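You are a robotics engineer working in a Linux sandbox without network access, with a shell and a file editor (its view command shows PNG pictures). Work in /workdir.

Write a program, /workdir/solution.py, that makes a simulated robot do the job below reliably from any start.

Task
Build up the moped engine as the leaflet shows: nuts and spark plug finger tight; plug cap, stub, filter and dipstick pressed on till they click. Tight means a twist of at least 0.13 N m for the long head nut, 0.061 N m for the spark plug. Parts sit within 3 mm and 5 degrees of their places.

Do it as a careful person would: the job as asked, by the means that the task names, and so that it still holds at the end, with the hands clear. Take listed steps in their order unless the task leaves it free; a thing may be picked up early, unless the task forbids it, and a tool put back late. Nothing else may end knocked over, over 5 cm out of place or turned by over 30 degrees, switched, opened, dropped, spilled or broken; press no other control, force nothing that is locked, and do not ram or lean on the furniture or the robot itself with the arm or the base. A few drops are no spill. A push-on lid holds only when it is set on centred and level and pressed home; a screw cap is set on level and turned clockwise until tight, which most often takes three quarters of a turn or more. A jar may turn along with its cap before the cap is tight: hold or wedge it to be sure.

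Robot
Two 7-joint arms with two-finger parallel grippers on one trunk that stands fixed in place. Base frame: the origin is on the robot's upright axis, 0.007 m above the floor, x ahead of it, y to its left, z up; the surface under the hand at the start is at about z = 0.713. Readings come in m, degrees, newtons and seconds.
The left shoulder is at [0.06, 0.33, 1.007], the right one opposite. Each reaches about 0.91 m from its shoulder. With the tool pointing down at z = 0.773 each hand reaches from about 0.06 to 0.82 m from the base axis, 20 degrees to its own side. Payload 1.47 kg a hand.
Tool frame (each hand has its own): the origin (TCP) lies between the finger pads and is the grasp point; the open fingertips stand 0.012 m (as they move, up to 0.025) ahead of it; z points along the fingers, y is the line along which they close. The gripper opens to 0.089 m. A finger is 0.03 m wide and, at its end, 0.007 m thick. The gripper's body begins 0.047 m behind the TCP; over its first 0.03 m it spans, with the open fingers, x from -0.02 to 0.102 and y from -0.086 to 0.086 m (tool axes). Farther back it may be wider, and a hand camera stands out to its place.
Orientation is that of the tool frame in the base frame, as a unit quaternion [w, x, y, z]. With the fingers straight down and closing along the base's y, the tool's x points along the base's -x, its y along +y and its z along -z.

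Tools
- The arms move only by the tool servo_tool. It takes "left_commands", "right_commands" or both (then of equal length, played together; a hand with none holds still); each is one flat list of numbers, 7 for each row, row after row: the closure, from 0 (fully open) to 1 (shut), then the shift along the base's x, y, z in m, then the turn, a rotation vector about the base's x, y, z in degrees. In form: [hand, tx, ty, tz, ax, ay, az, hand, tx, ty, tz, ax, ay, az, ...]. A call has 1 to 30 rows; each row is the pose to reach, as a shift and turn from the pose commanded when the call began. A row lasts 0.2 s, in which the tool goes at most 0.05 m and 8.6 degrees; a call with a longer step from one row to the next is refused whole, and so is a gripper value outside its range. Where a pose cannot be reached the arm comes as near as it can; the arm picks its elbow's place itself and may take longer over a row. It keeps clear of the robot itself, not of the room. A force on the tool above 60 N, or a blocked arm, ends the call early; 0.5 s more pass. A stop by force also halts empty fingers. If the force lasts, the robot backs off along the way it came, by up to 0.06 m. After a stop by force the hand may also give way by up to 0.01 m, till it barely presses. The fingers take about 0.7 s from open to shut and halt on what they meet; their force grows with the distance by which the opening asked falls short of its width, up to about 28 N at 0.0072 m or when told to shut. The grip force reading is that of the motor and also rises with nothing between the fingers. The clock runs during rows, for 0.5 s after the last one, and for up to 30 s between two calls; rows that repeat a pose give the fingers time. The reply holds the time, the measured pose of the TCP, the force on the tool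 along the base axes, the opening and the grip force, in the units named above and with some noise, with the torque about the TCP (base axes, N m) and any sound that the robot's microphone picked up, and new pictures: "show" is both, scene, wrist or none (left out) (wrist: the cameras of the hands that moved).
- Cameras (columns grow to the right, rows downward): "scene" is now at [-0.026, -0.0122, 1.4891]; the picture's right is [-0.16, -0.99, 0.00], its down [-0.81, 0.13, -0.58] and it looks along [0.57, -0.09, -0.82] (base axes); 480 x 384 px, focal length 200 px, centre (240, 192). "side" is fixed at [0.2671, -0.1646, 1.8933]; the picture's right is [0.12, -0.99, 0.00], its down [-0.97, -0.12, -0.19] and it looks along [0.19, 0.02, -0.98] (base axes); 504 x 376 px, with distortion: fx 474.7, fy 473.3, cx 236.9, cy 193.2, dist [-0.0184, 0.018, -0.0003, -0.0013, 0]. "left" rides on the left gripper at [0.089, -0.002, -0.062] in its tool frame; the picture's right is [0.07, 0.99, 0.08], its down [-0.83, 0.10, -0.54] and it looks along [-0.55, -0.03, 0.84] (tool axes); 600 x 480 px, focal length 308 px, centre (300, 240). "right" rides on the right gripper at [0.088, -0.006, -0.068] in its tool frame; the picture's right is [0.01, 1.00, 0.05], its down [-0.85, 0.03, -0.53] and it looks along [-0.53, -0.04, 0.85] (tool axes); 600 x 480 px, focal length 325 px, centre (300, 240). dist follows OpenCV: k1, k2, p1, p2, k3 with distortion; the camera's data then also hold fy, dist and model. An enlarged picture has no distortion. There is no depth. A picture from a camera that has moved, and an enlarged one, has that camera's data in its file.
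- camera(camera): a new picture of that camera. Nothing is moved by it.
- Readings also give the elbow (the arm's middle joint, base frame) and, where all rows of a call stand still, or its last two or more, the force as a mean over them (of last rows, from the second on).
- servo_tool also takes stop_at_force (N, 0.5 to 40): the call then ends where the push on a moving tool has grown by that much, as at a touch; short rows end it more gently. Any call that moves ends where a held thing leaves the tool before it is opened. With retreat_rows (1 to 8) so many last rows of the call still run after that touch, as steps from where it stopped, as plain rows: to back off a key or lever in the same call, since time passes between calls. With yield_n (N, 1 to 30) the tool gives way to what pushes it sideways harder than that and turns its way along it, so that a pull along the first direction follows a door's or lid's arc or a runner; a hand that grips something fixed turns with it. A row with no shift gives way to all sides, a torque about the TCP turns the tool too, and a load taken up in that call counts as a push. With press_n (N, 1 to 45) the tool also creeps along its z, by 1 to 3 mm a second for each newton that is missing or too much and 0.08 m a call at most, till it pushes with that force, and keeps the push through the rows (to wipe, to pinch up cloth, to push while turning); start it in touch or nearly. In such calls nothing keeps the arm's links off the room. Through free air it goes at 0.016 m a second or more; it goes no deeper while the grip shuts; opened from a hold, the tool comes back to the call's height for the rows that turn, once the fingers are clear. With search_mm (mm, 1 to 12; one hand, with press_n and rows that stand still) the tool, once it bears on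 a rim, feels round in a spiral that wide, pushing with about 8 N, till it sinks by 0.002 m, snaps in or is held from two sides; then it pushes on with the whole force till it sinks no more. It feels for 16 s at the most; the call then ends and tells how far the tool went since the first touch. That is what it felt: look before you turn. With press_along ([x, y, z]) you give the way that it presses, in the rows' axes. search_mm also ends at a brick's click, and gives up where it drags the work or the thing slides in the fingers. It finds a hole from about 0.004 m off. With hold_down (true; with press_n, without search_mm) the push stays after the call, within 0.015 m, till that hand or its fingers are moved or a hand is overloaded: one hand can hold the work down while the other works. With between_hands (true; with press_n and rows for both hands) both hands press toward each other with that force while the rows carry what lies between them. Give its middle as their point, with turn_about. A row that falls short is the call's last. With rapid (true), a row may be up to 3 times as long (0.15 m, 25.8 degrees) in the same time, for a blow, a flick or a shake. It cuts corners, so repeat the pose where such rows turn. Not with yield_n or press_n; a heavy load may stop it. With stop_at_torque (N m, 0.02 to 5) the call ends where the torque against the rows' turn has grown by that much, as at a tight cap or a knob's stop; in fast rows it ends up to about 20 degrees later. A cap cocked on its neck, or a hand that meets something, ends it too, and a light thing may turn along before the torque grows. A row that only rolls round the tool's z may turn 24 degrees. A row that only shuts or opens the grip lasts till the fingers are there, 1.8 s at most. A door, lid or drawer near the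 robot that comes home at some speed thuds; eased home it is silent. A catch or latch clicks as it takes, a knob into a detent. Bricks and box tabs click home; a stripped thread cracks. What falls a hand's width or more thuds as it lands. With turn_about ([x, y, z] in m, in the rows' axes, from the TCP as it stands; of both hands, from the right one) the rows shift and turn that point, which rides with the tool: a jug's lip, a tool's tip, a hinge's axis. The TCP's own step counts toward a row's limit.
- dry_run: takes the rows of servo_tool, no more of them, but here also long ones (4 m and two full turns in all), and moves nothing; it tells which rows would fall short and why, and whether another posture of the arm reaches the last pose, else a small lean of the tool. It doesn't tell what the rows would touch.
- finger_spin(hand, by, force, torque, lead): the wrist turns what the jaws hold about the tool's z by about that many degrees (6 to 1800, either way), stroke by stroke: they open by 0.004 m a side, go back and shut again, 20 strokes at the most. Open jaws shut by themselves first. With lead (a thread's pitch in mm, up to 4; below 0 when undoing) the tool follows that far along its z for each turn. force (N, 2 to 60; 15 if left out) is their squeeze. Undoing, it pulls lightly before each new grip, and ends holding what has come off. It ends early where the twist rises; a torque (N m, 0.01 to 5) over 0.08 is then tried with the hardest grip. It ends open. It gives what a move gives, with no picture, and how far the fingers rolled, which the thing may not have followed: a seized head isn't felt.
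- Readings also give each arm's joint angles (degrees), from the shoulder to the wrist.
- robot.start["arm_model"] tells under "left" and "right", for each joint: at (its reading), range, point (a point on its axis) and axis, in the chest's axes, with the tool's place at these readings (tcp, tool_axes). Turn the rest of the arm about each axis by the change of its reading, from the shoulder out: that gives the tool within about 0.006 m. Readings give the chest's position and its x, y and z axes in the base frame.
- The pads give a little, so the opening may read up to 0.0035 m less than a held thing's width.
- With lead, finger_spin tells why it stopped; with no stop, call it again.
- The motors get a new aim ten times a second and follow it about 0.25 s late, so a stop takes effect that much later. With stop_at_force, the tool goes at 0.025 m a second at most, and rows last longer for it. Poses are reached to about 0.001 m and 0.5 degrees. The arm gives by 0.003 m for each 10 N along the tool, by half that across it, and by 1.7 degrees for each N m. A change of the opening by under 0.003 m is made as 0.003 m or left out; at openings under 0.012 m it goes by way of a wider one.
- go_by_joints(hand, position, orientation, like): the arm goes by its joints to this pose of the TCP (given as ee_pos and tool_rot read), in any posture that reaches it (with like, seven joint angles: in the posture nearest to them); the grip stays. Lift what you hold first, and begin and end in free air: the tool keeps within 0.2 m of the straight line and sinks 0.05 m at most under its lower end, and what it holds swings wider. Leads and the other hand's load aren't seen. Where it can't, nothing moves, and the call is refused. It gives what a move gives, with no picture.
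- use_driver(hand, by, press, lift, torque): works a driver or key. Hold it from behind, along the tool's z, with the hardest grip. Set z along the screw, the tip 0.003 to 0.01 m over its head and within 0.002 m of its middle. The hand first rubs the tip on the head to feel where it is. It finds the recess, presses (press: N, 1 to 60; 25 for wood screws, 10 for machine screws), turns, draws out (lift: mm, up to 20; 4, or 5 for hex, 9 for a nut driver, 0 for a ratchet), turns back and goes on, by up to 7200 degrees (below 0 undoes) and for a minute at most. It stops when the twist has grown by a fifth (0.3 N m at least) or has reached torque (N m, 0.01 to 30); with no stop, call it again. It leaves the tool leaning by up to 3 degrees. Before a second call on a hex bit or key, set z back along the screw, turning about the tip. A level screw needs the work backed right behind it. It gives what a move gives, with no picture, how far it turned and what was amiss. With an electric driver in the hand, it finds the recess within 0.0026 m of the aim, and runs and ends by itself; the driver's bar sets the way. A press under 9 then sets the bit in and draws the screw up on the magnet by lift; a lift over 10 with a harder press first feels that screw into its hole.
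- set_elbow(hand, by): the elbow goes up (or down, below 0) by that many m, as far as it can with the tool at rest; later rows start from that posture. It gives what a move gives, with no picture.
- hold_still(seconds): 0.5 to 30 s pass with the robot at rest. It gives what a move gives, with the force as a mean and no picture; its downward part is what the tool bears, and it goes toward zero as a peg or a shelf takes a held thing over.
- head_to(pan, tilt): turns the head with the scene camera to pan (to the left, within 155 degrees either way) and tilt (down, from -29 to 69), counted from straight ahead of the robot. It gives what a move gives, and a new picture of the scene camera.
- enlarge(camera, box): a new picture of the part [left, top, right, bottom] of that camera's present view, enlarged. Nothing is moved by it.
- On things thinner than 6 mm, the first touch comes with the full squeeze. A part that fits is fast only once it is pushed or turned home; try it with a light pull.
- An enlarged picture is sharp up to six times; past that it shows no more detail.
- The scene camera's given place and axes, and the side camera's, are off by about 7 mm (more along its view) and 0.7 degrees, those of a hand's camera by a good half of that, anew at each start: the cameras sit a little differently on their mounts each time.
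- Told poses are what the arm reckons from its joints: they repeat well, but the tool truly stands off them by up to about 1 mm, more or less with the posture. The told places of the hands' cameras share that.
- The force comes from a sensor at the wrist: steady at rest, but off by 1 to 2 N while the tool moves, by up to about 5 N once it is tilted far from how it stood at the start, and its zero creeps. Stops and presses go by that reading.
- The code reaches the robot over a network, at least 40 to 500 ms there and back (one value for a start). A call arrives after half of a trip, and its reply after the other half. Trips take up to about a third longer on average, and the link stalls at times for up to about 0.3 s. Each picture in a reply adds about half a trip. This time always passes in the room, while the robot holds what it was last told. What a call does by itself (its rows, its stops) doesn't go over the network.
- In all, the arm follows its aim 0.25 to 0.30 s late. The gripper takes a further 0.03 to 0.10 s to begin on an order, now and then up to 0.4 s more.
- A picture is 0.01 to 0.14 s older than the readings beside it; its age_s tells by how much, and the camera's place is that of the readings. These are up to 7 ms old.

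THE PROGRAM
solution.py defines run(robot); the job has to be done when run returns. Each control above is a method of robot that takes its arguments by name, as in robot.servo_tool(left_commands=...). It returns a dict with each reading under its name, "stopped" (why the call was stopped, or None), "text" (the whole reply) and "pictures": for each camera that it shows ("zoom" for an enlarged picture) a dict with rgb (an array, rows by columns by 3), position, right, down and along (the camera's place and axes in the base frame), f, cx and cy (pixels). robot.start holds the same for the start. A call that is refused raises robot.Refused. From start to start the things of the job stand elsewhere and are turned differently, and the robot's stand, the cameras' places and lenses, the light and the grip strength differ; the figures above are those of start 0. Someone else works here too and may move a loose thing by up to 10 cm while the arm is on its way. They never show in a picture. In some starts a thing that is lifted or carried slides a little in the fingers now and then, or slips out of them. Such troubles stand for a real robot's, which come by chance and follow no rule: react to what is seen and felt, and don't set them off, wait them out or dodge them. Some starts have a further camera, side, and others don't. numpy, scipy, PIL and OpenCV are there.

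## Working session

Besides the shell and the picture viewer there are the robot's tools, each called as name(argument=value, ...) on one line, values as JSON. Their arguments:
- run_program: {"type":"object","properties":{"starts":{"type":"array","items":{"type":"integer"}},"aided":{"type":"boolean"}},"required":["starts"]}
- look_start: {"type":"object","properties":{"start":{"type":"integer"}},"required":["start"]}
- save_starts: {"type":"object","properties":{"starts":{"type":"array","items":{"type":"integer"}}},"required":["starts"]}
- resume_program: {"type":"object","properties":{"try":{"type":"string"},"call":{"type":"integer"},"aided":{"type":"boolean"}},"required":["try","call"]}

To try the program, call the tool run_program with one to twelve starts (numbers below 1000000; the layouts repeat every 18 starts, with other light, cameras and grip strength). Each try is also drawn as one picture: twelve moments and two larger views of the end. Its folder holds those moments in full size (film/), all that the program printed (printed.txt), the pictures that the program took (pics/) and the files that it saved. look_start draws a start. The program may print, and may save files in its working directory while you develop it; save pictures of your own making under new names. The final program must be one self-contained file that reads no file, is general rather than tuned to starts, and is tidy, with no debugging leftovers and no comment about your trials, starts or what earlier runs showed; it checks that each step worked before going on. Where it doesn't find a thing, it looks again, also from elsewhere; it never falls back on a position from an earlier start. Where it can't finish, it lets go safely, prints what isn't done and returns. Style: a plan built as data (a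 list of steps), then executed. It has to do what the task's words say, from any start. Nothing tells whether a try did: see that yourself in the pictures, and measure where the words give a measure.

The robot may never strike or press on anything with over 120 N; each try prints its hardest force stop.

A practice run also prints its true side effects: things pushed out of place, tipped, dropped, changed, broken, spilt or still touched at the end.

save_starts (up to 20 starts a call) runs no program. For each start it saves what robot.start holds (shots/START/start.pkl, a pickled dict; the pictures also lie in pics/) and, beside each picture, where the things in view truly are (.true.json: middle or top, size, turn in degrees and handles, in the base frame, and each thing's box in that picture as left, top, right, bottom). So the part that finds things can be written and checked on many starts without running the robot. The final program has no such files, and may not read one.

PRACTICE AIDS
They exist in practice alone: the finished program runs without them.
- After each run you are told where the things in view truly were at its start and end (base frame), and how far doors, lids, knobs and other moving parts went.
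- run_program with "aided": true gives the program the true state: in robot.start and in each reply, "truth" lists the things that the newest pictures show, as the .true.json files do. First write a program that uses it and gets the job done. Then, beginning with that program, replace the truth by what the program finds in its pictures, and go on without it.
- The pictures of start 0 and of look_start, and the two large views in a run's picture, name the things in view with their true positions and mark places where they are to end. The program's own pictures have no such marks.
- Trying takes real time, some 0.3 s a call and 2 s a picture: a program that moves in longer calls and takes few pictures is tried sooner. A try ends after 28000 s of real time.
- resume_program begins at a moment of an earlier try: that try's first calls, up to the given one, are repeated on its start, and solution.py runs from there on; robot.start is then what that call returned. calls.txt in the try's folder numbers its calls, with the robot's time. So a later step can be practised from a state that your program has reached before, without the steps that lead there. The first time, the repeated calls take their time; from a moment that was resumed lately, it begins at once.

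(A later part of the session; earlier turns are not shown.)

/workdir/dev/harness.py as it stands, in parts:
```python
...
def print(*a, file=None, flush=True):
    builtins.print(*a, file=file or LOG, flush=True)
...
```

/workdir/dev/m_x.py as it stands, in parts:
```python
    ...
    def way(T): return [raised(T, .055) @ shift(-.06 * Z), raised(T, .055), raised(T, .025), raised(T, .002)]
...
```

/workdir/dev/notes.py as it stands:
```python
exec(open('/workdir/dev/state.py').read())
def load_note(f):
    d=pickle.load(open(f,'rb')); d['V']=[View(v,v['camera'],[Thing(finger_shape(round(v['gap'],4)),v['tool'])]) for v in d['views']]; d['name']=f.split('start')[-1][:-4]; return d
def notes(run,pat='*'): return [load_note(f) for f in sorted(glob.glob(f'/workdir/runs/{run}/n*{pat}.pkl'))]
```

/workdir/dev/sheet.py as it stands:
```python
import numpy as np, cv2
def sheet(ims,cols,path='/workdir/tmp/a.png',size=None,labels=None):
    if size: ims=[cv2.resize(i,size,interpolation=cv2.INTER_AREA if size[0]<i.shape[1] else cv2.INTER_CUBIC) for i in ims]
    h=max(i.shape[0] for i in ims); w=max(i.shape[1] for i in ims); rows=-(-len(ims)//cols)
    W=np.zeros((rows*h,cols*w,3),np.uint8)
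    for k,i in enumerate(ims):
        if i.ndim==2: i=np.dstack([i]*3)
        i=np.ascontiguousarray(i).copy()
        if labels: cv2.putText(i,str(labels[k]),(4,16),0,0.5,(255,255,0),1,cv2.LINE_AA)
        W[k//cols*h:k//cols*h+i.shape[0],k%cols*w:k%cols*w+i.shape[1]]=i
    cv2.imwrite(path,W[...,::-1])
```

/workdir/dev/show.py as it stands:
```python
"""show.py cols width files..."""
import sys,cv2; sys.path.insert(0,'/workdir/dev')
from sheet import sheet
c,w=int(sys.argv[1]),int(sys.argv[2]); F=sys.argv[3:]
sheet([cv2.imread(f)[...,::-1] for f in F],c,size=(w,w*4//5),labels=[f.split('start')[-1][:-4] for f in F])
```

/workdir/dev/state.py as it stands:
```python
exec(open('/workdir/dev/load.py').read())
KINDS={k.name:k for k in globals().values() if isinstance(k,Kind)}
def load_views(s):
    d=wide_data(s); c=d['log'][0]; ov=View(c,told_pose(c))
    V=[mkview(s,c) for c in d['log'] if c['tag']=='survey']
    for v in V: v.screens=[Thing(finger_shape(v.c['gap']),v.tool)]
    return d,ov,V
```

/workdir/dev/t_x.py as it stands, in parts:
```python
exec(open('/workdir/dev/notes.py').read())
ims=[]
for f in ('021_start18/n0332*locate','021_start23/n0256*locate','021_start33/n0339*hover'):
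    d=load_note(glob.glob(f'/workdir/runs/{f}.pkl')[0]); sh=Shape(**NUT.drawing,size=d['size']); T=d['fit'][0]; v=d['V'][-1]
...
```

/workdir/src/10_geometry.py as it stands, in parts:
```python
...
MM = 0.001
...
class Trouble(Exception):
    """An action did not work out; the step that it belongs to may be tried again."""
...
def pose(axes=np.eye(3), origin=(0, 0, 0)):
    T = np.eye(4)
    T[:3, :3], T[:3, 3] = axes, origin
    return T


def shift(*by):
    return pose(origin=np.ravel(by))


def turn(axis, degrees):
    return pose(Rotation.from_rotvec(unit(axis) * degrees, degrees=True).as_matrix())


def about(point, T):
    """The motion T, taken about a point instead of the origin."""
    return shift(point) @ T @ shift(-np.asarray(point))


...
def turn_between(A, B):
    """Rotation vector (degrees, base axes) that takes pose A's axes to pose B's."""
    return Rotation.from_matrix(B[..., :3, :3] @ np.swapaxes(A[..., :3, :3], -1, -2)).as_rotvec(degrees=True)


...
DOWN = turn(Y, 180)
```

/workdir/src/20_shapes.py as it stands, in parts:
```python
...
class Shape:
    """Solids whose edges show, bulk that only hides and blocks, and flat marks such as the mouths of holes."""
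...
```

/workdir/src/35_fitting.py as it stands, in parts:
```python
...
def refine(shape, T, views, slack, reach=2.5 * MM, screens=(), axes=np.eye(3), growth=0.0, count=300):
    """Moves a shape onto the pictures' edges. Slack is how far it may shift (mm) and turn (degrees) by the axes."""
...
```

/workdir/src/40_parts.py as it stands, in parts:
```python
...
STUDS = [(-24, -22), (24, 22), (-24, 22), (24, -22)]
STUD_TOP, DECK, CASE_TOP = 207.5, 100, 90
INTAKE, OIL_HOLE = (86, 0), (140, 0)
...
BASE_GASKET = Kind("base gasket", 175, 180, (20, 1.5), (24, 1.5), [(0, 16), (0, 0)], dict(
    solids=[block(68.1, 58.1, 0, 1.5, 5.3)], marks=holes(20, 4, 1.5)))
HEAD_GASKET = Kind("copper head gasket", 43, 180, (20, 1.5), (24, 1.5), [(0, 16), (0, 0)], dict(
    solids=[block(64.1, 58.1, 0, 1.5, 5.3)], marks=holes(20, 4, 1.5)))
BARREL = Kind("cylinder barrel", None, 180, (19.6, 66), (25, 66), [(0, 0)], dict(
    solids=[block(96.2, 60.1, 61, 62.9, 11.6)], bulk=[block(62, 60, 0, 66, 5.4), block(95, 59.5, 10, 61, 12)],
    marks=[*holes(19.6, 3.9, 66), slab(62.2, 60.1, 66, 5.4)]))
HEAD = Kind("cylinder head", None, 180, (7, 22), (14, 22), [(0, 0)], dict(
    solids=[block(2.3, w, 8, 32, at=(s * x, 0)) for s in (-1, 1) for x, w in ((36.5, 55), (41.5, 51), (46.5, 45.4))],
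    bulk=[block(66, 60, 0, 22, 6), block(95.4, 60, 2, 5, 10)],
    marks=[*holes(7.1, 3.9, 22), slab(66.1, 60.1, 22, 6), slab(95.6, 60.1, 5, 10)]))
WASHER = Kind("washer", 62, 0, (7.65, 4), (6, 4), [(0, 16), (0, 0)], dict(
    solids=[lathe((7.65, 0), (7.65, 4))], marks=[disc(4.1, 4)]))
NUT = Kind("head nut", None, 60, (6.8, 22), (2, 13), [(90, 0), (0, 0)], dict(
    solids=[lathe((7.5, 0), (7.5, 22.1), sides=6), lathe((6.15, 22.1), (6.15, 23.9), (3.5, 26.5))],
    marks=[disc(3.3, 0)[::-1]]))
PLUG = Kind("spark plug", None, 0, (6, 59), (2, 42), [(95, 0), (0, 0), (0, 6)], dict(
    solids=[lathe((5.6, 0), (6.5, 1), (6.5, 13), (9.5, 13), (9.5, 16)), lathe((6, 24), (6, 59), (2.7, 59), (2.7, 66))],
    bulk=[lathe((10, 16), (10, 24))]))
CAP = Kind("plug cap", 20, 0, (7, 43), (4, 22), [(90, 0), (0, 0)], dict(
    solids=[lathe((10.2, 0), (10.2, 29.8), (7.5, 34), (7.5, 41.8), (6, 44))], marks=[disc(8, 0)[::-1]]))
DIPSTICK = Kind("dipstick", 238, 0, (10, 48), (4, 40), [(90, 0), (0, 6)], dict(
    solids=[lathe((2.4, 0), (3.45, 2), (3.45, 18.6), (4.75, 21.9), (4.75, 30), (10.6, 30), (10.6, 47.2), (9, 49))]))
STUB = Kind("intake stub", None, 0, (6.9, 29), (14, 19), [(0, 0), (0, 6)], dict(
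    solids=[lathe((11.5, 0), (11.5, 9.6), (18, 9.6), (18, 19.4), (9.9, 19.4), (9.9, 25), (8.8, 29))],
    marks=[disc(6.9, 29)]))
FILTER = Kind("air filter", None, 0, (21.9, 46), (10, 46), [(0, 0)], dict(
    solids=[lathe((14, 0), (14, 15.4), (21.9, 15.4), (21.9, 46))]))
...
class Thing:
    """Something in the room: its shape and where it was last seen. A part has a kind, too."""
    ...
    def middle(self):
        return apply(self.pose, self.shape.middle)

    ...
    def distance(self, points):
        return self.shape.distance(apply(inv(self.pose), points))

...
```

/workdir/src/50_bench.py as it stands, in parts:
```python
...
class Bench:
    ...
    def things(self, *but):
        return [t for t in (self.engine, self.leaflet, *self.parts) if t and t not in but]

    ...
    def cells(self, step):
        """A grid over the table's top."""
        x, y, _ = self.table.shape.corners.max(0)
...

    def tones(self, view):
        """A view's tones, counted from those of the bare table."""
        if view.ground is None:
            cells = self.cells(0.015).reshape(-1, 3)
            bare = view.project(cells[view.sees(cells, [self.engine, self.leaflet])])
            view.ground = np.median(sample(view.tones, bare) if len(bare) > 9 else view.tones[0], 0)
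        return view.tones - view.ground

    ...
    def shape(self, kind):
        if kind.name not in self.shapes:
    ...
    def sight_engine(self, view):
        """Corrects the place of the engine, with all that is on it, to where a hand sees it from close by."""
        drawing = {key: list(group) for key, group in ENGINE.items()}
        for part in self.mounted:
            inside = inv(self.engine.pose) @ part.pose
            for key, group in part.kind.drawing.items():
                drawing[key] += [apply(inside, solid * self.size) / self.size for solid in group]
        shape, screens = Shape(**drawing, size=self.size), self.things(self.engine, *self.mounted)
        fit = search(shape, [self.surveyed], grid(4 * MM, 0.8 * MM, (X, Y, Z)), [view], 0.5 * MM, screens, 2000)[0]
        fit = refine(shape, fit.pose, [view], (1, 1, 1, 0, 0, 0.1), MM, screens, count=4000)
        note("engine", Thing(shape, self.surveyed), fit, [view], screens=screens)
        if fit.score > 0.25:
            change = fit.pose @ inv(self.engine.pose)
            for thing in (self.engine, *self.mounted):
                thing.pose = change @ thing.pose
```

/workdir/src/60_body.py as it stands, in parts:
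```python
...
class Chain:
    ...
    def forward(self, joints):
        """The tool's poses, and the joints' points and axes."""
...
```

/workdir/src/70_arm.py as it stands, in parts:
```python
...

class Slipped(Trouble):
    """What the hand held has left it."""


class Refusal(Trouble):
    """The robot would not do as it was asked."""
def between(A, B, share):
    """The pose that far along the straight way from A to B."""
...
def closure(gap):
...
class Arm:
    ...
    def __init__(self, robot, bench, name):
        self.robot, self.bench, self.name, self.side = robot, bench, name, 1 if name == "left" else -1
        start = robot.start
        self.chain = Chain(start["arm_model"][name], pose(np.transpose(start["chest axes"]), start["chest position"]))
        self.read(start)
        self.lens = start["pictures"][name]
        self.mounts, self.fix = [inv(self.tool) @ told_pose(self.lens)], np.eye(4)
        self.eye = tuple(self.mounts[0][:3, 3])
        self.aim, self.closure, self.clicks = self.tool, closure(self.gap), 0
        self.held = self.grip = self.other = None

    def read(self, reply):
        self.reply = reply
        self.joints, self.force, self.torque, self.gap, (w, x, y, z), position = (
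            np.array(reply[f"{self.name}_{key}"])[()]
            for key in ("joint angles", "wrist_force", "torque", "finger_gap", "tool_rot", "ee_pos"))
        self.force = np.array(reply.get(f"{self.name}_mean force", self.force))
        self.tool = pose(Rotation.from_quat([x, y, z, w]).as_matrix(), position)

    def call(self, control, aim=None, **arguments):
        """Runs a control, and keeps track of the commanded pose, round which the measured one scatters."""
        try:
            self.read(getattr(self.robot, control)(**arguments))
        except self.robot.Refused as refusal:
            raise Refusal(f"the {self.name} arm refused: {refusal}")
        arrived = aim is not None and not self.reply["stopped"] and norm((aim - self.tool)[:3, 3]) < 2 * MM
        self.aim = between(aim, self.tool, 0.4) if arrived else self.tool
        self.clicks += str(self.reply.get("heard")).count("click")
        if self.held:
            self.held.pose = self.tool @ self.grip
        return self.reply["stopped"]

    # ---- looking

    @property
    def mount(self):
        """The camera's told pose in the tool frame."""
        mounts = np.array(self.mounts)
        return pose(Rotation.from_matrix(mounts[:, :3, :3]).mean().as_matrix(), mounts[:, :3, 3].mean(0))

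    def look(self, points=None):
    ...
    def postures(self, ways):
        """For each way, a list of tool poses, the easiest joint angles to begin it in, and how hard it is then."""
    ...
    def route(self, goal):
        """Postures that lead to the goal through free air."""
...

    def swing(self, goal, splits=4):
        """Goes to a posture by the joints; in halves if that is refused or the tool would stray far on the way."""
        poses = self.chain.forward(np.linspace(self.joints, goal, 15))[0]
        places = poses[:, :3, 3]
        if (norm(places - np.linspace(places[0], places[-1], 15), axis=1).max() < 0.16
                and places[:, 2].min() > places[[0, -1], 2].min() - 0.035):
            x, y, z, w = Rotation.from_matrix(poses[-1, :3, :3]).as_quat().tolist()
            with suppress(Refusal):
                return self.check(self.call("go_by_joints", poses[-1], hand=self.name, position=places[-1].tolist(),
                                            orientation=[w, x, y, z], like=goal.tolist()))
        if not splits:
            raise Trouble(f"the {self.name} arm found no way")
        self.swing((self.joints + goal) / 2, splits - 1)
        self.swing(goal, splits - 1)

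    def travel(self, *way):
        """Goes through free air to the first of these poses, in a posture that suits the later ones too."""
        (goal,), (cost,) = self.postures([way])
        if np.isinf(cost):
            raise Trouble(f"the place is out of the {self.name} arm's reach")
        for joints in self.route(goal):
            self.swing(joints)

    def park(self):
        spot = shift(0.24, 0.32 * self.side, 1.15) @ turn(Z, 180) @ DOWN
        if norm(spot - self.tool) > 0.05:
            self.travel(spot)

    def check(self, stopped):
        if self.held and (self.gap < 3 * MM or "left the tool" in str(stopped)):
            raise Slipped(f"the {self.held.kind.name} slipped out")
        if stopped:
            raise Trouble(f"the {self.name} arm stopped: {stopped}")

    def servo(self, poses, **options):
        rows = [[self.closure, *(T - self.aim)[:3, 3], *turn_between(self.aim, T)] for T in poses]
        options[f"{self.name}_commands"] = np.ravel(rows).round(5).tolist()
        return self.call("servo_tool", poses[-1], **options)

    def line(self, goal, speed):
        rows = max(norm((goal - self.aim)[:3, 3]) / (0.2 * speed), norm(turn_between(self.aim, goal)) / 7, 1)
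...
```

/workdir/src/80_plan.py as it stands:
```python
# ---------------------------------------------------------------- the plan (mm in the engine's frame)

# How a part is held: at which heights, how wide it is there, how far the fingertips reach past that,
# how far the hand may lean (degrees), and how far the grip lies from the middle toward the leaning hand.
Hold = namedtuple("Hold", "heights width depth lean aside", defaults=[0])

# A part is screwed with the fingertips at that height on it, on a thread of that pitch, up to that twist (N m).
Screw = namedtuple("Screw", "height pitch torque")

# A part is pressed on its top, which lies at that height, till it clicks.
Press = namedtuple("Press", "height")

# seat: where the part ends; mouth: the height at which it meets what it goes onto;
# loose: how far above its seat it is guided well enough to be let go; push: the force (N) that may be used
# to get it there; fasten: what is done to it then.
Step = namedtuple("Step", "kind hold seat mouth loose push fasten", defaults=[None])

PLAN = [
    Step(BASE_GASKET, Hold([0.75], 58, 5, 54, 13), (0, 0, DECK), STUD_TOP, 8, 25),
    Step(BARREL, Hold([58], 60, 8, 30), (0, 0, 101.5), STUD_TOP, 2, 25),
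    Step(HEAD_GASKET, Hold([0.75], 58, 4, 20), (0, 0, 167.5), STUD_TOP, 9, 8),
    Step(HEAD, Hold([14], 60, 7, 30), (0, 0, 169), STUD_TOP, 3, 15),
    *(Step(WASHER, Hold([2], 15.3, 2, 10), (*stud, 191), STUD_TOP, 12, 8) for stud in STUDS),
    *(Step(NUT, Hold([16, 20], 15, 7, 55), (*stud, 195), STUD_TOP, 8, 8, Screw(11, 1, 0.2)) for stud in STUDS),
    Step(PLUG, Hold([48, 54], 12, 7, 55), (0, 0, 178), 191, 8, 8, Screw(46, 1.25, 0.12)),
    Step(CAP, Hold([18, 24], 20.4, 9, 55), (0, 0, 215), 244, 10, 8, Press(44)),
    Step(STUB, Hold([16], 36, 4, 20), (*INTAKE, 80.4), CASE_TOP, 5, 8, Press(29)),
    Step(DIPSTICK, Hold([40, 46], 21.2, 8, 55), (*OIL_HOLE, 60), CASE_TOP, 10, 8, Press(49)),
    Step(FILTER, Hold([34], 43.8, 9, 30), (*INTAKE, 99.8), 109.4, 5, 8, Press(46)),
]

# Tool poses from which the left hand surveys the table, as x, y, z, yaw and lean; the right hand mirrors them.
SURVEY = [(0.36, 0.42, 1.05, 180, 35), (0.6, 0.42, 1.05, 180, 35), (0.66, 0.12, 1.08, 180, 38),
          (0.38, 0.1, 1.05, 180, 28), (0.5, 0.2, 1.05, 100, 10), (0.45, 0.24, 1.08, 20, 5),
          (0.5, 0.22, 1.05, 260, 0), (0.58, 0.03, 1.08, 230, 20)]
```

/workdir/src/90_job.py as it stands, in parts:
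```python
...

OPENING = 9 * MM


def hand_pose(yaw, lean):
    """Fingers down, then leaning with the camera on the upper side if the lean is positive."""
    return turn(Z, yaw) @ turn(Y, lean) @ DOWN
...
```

View /workdir/tmp/a.png

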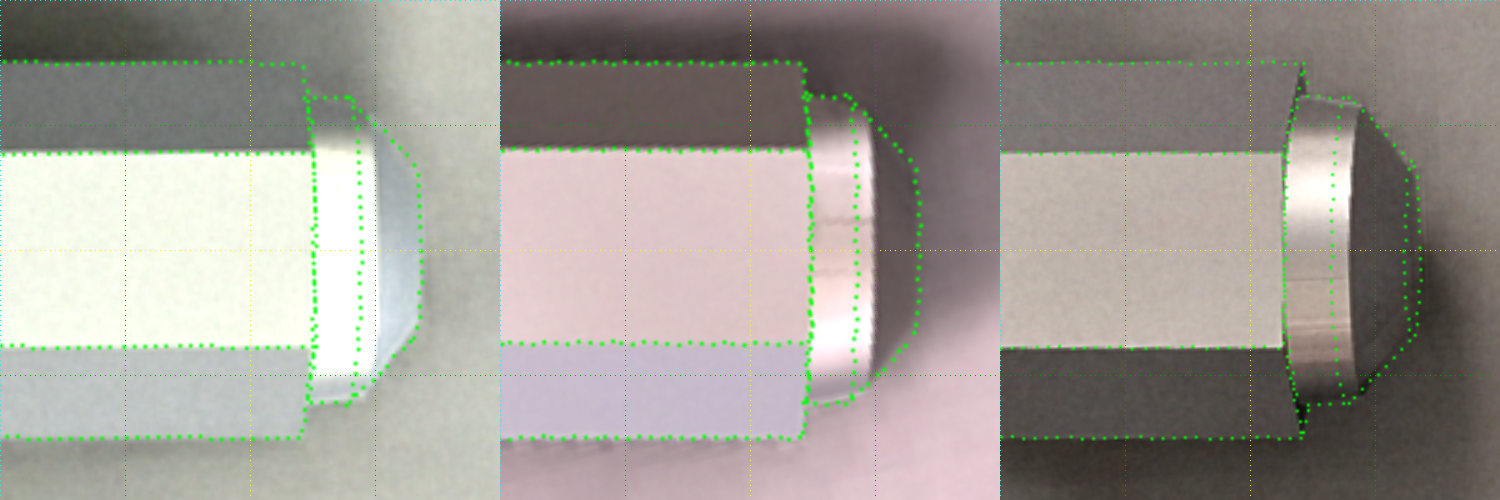

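```bash
cd /workdir && sed -i 's/lathe((6.15, 22.1), (6.15, 23.9), (3.5, 26.5))/lathe((6.3, 21.5), (5.75, 24.6), (3.3, 26.5))/' src/40_parts.py && cat > dev/t_flip.py <<'E'
exec(open('/workdir/dev/notes.py').read())
out=[]
for r in ('021_start18','021_start23','021_start33'):
    for d in notes(r,'locate')+notes(r,'hover')+notes(r,'grip'):
        if d['kind']!='head nut': continue
        sh=Shape(**NUT.drawing,size=d['size']); T=d['fit'][0]; F=T@about(11.05*d['size']*Z,turn(Y,180)); v=d['V'][-1]
        f=[refine(sh,P,[v],(2,2,1,0,0,5)) for P in (T,F)]
        out.append(d['name'][:8]+d['tag'][0]+f' {f[0].score:.2f} {f[1].score:.2f}'.replace('0.','.'))
print('; '.join(sorted(out)))
E
python dev/t_flip.py
```

```text
18/n0221l .79 .62; 18/n0224h .84 .63; 18/n0234g .90 .59; 18/n0254l .76 .62; 18/n0259h .75 .48; 18/n0272g .73 .64; 18/n0293l .58 .70; 18/n0298h .58 .72; 18/n0311g .60 .82; 18/n0316g .16 .30; 18/n0332l .80 .68; 18/n0335h .84 .59; 18/n0345g .82 .48; 23/n0220l .83 .68; 23/n0225h .81 .52; 23/n0236g .90 .64; 23/n0256l .71 .84; 23/n0259h .61 .90; 23/n0268g .67 .85; 23/n0273g .29 .28; 23/n0289l .69 .84; 23/n0292h .59 .88; 23/n0302g .02 .07; 23/n0307g .00 .01; 23/n0315l .39 .72; 23/n0318h -.04 -.02; 23/n0320l .39 .75; 23/n0323h -.03 -.01; 33/n0219l .76 .61; 33/n0222h .74 .64; 33/n0231g .42 .11; 33/n0236g .25 .11; 33/n0254l .56 .71; 33/n0259h .57 .78; 33/n0273g .44 .64; 33/n0278g .41 .56; 33/n0294l .55 .68; 33/n0302l .72 .58; 33/n0305h .76 .49; 33/n0314g .82 .61; 33/n0319g .81 .60; 33/n0336l .72 .57; 33/n0339h .74 .44; 33/n0348g .81 .61
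```

```bash
cd /workdir && grep -h REFUSED runs/021_start*/log.txt | cut -c1-330 | sed -E 's/ +/ /g; s/array//g; s/\.([], ])/\1/g'
```

```text
 [267] go_by_joints REFUSED it found no way there; nothing moved [ -1 17 1 102 -41 14 62] [([ -12, 19, 1, 127, -117, -64, 38]), ([ 3, -53, 0, 126, 0, 106, 3])]
 [268] go_by_joints REFUSED it found no way there; nothing moved [ -1 17 1 102 -41 14 62] [([ -6, 18, 1, 115, -77, -26, 48]), ([ 3, -53, 0, 126, 0, 106, 3])]
 [306] go_by_joints REFUSED it found no way there; nothing moved [ 28 17 3 111 99 -10 17] [([ 41, 24, 6, 110, 141, -76, -39]), ([ 3, -53, 0, 126, 0, 106, 3])]
 [307] go_by_joints REFUSED it found no way there; nothing moved [ 28 17 3 111 99 -10 17] [([ 33, 20, 6, 110, 120, -44, -11]), ([ 3, -53, 0, 126, 0, 106, 3])]
 [309] go_by_joints REFUSED it found no way there; nothing moved [ 14 11 0 112 58 57 73] [([ 28, 17, 2, 111, 100, -10, 16]), ([ 3, -53, 0, 126, 0, 106, 3])]
 [342] go_by_joints REFUSED it found no way there; nothing moved [ -23 24 -1 60 76 102 -110] [([-22, 54, -1, 68, 8, 66, 37]), ([ 3, -53, 0, 126, 0, 106, 3])]
 [232] go_by_joints REFUSED it found no way there; nothing moved [ 70 3 -2 135 51 -0 52] [([ 91, 36, -4, 155, 61, -56, 14]), ([ 3, -53, 0, 126, 0, 106, 3])]
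 [299] go_by_joints REFUSED it found no way there; nothing moved [ 25 -30 0 115 103 63 45] [([ 58, 34, -0, 103, 14, 46, -112]), ([ 3, -53, 0, 126, 0, 106, 3])]
 [268] go_by_joints REFUSED it found no way there; nothing moved [ 31 -7 0 107 -35 12 32] [([ 49, -30, 1, 115, -107, -52, -1]), ([ 3, -53, 0, 127, 0, 106, 3])]
 [268] go_by_joints REFUSED it found no way there; nothing moved [ 40 -19 0 111 -71 -20 16] [([ 49, -30, 1, 115, -107, -52, -1]), ([ 3, -53, 0, 127, 0, 106, 3])]
 [270] go_by_joints REFUSED it found no way there; nothing moved [ 31 -7 0 107 -35 12 32] [([ 40, -19, 1, 113, -67, -20, 12]), ([ 3, -53, 0, 127, 0, 106, 3])]
 [297] go_by_joints REFUSED it found no way there; nothing moved [ -94 -7 0 163 -139 -71 19] [([-61, -11, 2, 159, -57, -7, -72]), ([ 3, -53, 0, 127, 0, 106, 3])]
 [298] go_by_joints REFUSED it found no way there; nothing moved [ -94 -7 0 163 -139 -71 19] [([-73, -9, -3, 161, -99, -38, -26]), ([ 3, -53, 0, 127, 0, 106, 3])]
 [299] go_by_joints REFUSED it found no way there; nothing moved [ -94 -7 0 163 -139 -71 19] [([ -77, -8, -8, 162, -119, -54, -4]), ([ 3, -53, 0, 127, 0, 106, 3])]
 [300] go_by_joints REFUSED it found no way there; nothing moved [ -94 -7 0 163 -139 -71 19] [([ -79, -8, -10, 162, -129, -62, 9]), ([ 3, -53, 0, 127, 0, 106, 3])]
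```

```bash
cd /workdir && cp -r src tmp/src_021 && python - <<'E'
import re
p='src/70_arm.py'; s=open(p).read()
s=s.replace('''        self.held = self.grip = self.other = None
''','''        self.held = self.grip = self.held_width = self.other = None
''')
s=s.replace('''        self.tool = pose(Rotation.from_quat([x, y, z, w]).as_matrix(), position)

''','''        self.tool = pose(Rotation.from_quat([x, y, z, w]).as_matrix(), position)
        self.clicks += any(sound in str(reply.get("heard")) for sound in ("click", "snap"))

''')
s=s.replace('''        self.read(start)
''','''        self.clicks = 0
        self.read(start)
''').replace("self.aim, self.closure, self.clicks = self.tool, closure(self.gap), 0","self.aim, self.closure = self.tool, closure(self.gap)").replace("        self.reply = reply\n","")
a=s.index('    def call(self'); b=s.index('    # ---- looking')
s=s[:a]+'''    def call(self, control, aim=None, **arguments):
        """Runs a control and tells why it stopped early, if it did. Keeps track of the aim and of what is held."""
        try:
            reply = getattr(self.robot, control)(**arguments)
        except self.robot.Refused as refusal:
            raise Refusal(f"the {self.name} arm refused: {refusal}")
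        self.read(reply)
        stopped = reply["stopped"] or ""
        if LET_SLIP in stopped:
            self.read(self.robot.hold_still(seconds=0.5))
        arrived = aim is not None and not stopped and norm((aim - self.tool)[:3, 3]) < 2 * MM
        self.aim = between(aim, self.tool, 0.4) if arrived else self.tool
        if self.held:
            self.held.pose = self.tool @ self.grip
            if self.gap < self.held_width - 5 * MM:
                part, self.held = self.held, None
                raise Slipped(f"the {part.kind.name} slipped out")
        return stopped

'''+s[b:]
a=s.index('    def swing(self'); 
s=s[:a]+'''    def swing(self, goal, splits=4):
        """Goes to a posture by the joints; in halves if that is refused or the tool would stray far on the way."""
        poses = self.chain.forward(np.linspace(self.joints, goal, 15))[0]
        places = poses[:, :3, 3]
        if (norm(places - np.linspace(places[0], places[-1], 15), axis=1).max() < 0.16
                and places[:, 2].min() > places[[0, -1], 2].min() - 0.035):
            x, y, z, w = Rotation.from_matrix(poses[-1, :3, :3]).as_quat().tolist()
            with suppress(Refusal):
                stopped = self.call("go_by_joints", poses[-1], hand=self.name, position=places[-1].tolist(),
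                                    orientation=[w, x, y, z], like=goal.tolist())
                if LET_SLIP not in stopped:
                    return self.check(stopped)
        if not splits:
            raise Trouble(f"the {self.name} arm found no way")
        self.swing((self.joints + goal) / 2, splits - 1)
        self.swing(goal, splits - 1)

    def travel(self, *way):
        """Goes through free air to the first of these poses, in a posture that suits the later ones too."""
        (goal,), (cost,) = self.postures([way])
        if np.isinf(cost):
            raise Trouble(f"the place is out of the {self.name} arm's reach")
        for joints in self.route(goal):
            self.swing(joints)

    def park(self):
        spot = shift(0.24, 0.32 * self.side, 1.15) @ turn(Z, 180) @ DOWN
        if norm(spot - self.tool) > 0.05:
            self.travel(spot)

    def check(self, stopped):
        if stopped:
            raise Trouble(f"the {self.name} arm {stopped}")

    def servo(self, poses, **options):
        rows = [[self.closure, *(T - self.aim)[:3, 3], *turn_between(self.aim, T)] for T in poses]
        options[f"{self.name}_commands"] = np.ravel(rows).round(5).tolist()
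        return self.call("servo_tool", poses[-1], **options)

    def straight(self, goal, speed, **options):
        """Goes straight to a pose, and on past a stop for a lost thing if nothing has been lost."""
        for _ in range(3):
            rows = max(norm((goal - self.aim)[:3, 3]) / (0.2 * speed), norm(turn_between(self.aim, goal)) / 7, 1)
            shares = np.linspace(0, 1, min(int(np.ceil(rows)), 30) + 1)[1:]
            stopped = self.servo([between(self.aim, goal, share) for share in shares], **options)
            if LET_SLIP not in stopped:
                break
        return stopped

    def move(self, goal, speed=0.12):
        self.check(self.straight(goal, speed))

    def feel(self, goal, force=4, speed=0.025):
        """Goes straight toward a pose, and tells whether something was in the way."""
        return bool(self.straight(goal, speed, stop_at_force=force))

    def bear_down(self, force, rows, **options):
        """Creeps downward till the hand pushes with that force."""
        self.servo([self.aim] * rows, press_n=force, press_along=[0, 0, -1], **options)

    def set_gap(self, gap):
        self.closure = closure(gap)
        self.straight(self.aim, 1)

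    def take(self, part):
        self.held, self.grip, self.held_width = part, inv(self.tool) @ part.pose, self.gap

    def release(self):
        self.held = None
        self.set_gap(self.held_width + OPENING)


'''
s=s.replace('''class Slipped(Trouble):''','''OPENING = 9 * MM
LET_SLIP = "left the tool"


class Slipped(Trouble):''')
open(p,'w').write(s)

open('src/80_plan.py','w').write('''# ---------------------------------------------------------------- the plan (mm in the engine's frame)

# How a part is held: at which heights, how wide it is there, how far the fingertips reach past that,
# and how far the hand may lean (degrees).
Hold = namedtuple("Hold", "heights width depth lean")

# A part is slid down the studs by level fingers, so far open along the engine and across it.
Slide = namedtuple("Slide", "gaps")

# A part is screwed with the fingertips at that height on it, on a thread of that pitch, up to that twist (N m).
Screw = namedtuple("Screw", "height pitch torque")

# A part is pressed on its top, which lies at that height, till it clicks.
Press = namedtuple("Press", "height")

# seat: where the part ends; mouth: the height at which it meets what it goes onto;
# loose: how far above its seat it is guided well enough to be let go; fasten: what is done to it then.
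Step = namedtuple("Step", "kind hold seat mouth loose fasten", defaults=[None])

PLAN = [
    Step(BASE_GASKET, Hold([0.75], 58, 5, 30), (0, 0, DECK), STUD_TOP, 60, Slide((52, 56.5))),
    Step(BARREL, Hold([58], 60, 8, 30), (0, 0, 101.5), STUD_TOP, 2),
    Step(HEAD_GASKET, Hold([0.75], 58, 4, 20), (0, 0, 167.5), STUD_TOP, 9),
    Step(HEAD, Hold([14], 60, 7, 30), (0, 0, 169), STUD_TOP, 2),
    *(Step(WASHER, Hold([2], 15.3, 2, 10), (*stud, 191), STUD_TOP, 12) for stud in STUDS),
    *(Step(NUT, Hold([16, 20], 15, 7, 55), (*stud, 195), STUD_TOP, 8, Screw(11, 1, 0.2)) for stud in STUDS),
    Step(PLUG, Hold([48, 54], 12, 7, 55), (0, 0, 179), 191, 7, Screw(46, 1.25, 0.12)),
    Step(CAP, Hold([18, 24], 20.4, 9, 55), (0, 0, 228), 238, 4, Press(44)),
    Step(STUB, Hold([16], 36, 4, 30), (*INTAKE, 80.4), CASE_TOP, 4, Press(29)),
    Step(DIPSTICK, Hold([40, 46], 21.2, 8, 55), (*OIL_HOLE, 60), CASE_TOP, 10, Press(49)),
    Step(FILTER, Hold([34], 43.8, 9, 30), (*INTAKE, 99.8), 109.4, 4, Press(46)),
]

# Tool poses from which the left hand surveys the table, as x, y, z, yaw and lean; the right hand mirrors them.
SURVEY = [(0.36, 0.42, 1.05, 180, 35), (0.6, 0.42, 1.05, 180, 35), (0.66, 0.12, 1.08, 180, 38),
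          (0.38, 0.1, 1.05, 180, 28), (0.5, 0.2, 1.05, 100, 10), (0.45, 0.24, 1.08, 20, 5),
          (0.5, 0.22, 1.05, 260, 0), (0.58, 0.03, 1.08, 230, 20)]


''')
p='src/50_bench.py'; s=open(p).read()
s=s.replace('''screens=screens)
        if fit.score > 0.25:''','''screens=screens)  #D
        if fit.score > 0.3:''')
s=s.replace('''    def tones(self, view):
        """A view''','''    def free_places(self, part, rest):
        """Poses in which the part rests as in the given one, turned all ways, on bare spots of the table."""
        spots = self.cells(0.06)[2:-3, 3:-1].reshape(-1, 3)
        room = np.min([thing.distance(spots) for thing in self.things(part)], 0) - part.shape.radius
        merit = np.minimum(room, 0.06) - 0.1 * norm(spots[:, :2] - (0.45, 0), axis=1)
        lying = Thing(part.shape, rest)
        over_origin = shift(-np.r_[lying.middle[:2], lying.bottom]) @ rest
        return np.array([shift(spot) @ turn(Z, yaw) @ over_origin
                         for spot in spots[np.argsort(-merit)[:14]] for yaw in range(0, 360, 30)])

    def tones(self, view):
        """A view''')
open(p,'w').write(s)
E
python - <<'E'
import pickle,numpy as np
d=pickle.load(open('/workdir/data/wide_18.pkl','rb')); print(d['start']['arm_model']['right']['range'])
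E
python dev/show.py 4 400 runs/021_start33/n04[45]*{locate,hover}.jpg runs/021_start18/n0455_116_engine.jpg runs/021_start18/n0465_118_engine.jpg runs/021_start18/n04[56]*in.jpg runs/021_start18/n0405*after.jpg
```

```text
[[-175.0, 175.0], [-116.0, 118.0], [-175.0, 175.0], [-3.0, 181.0], [-175.0, 175.0], [-95.0, 178.0], [-175.0, 175.0]]
```

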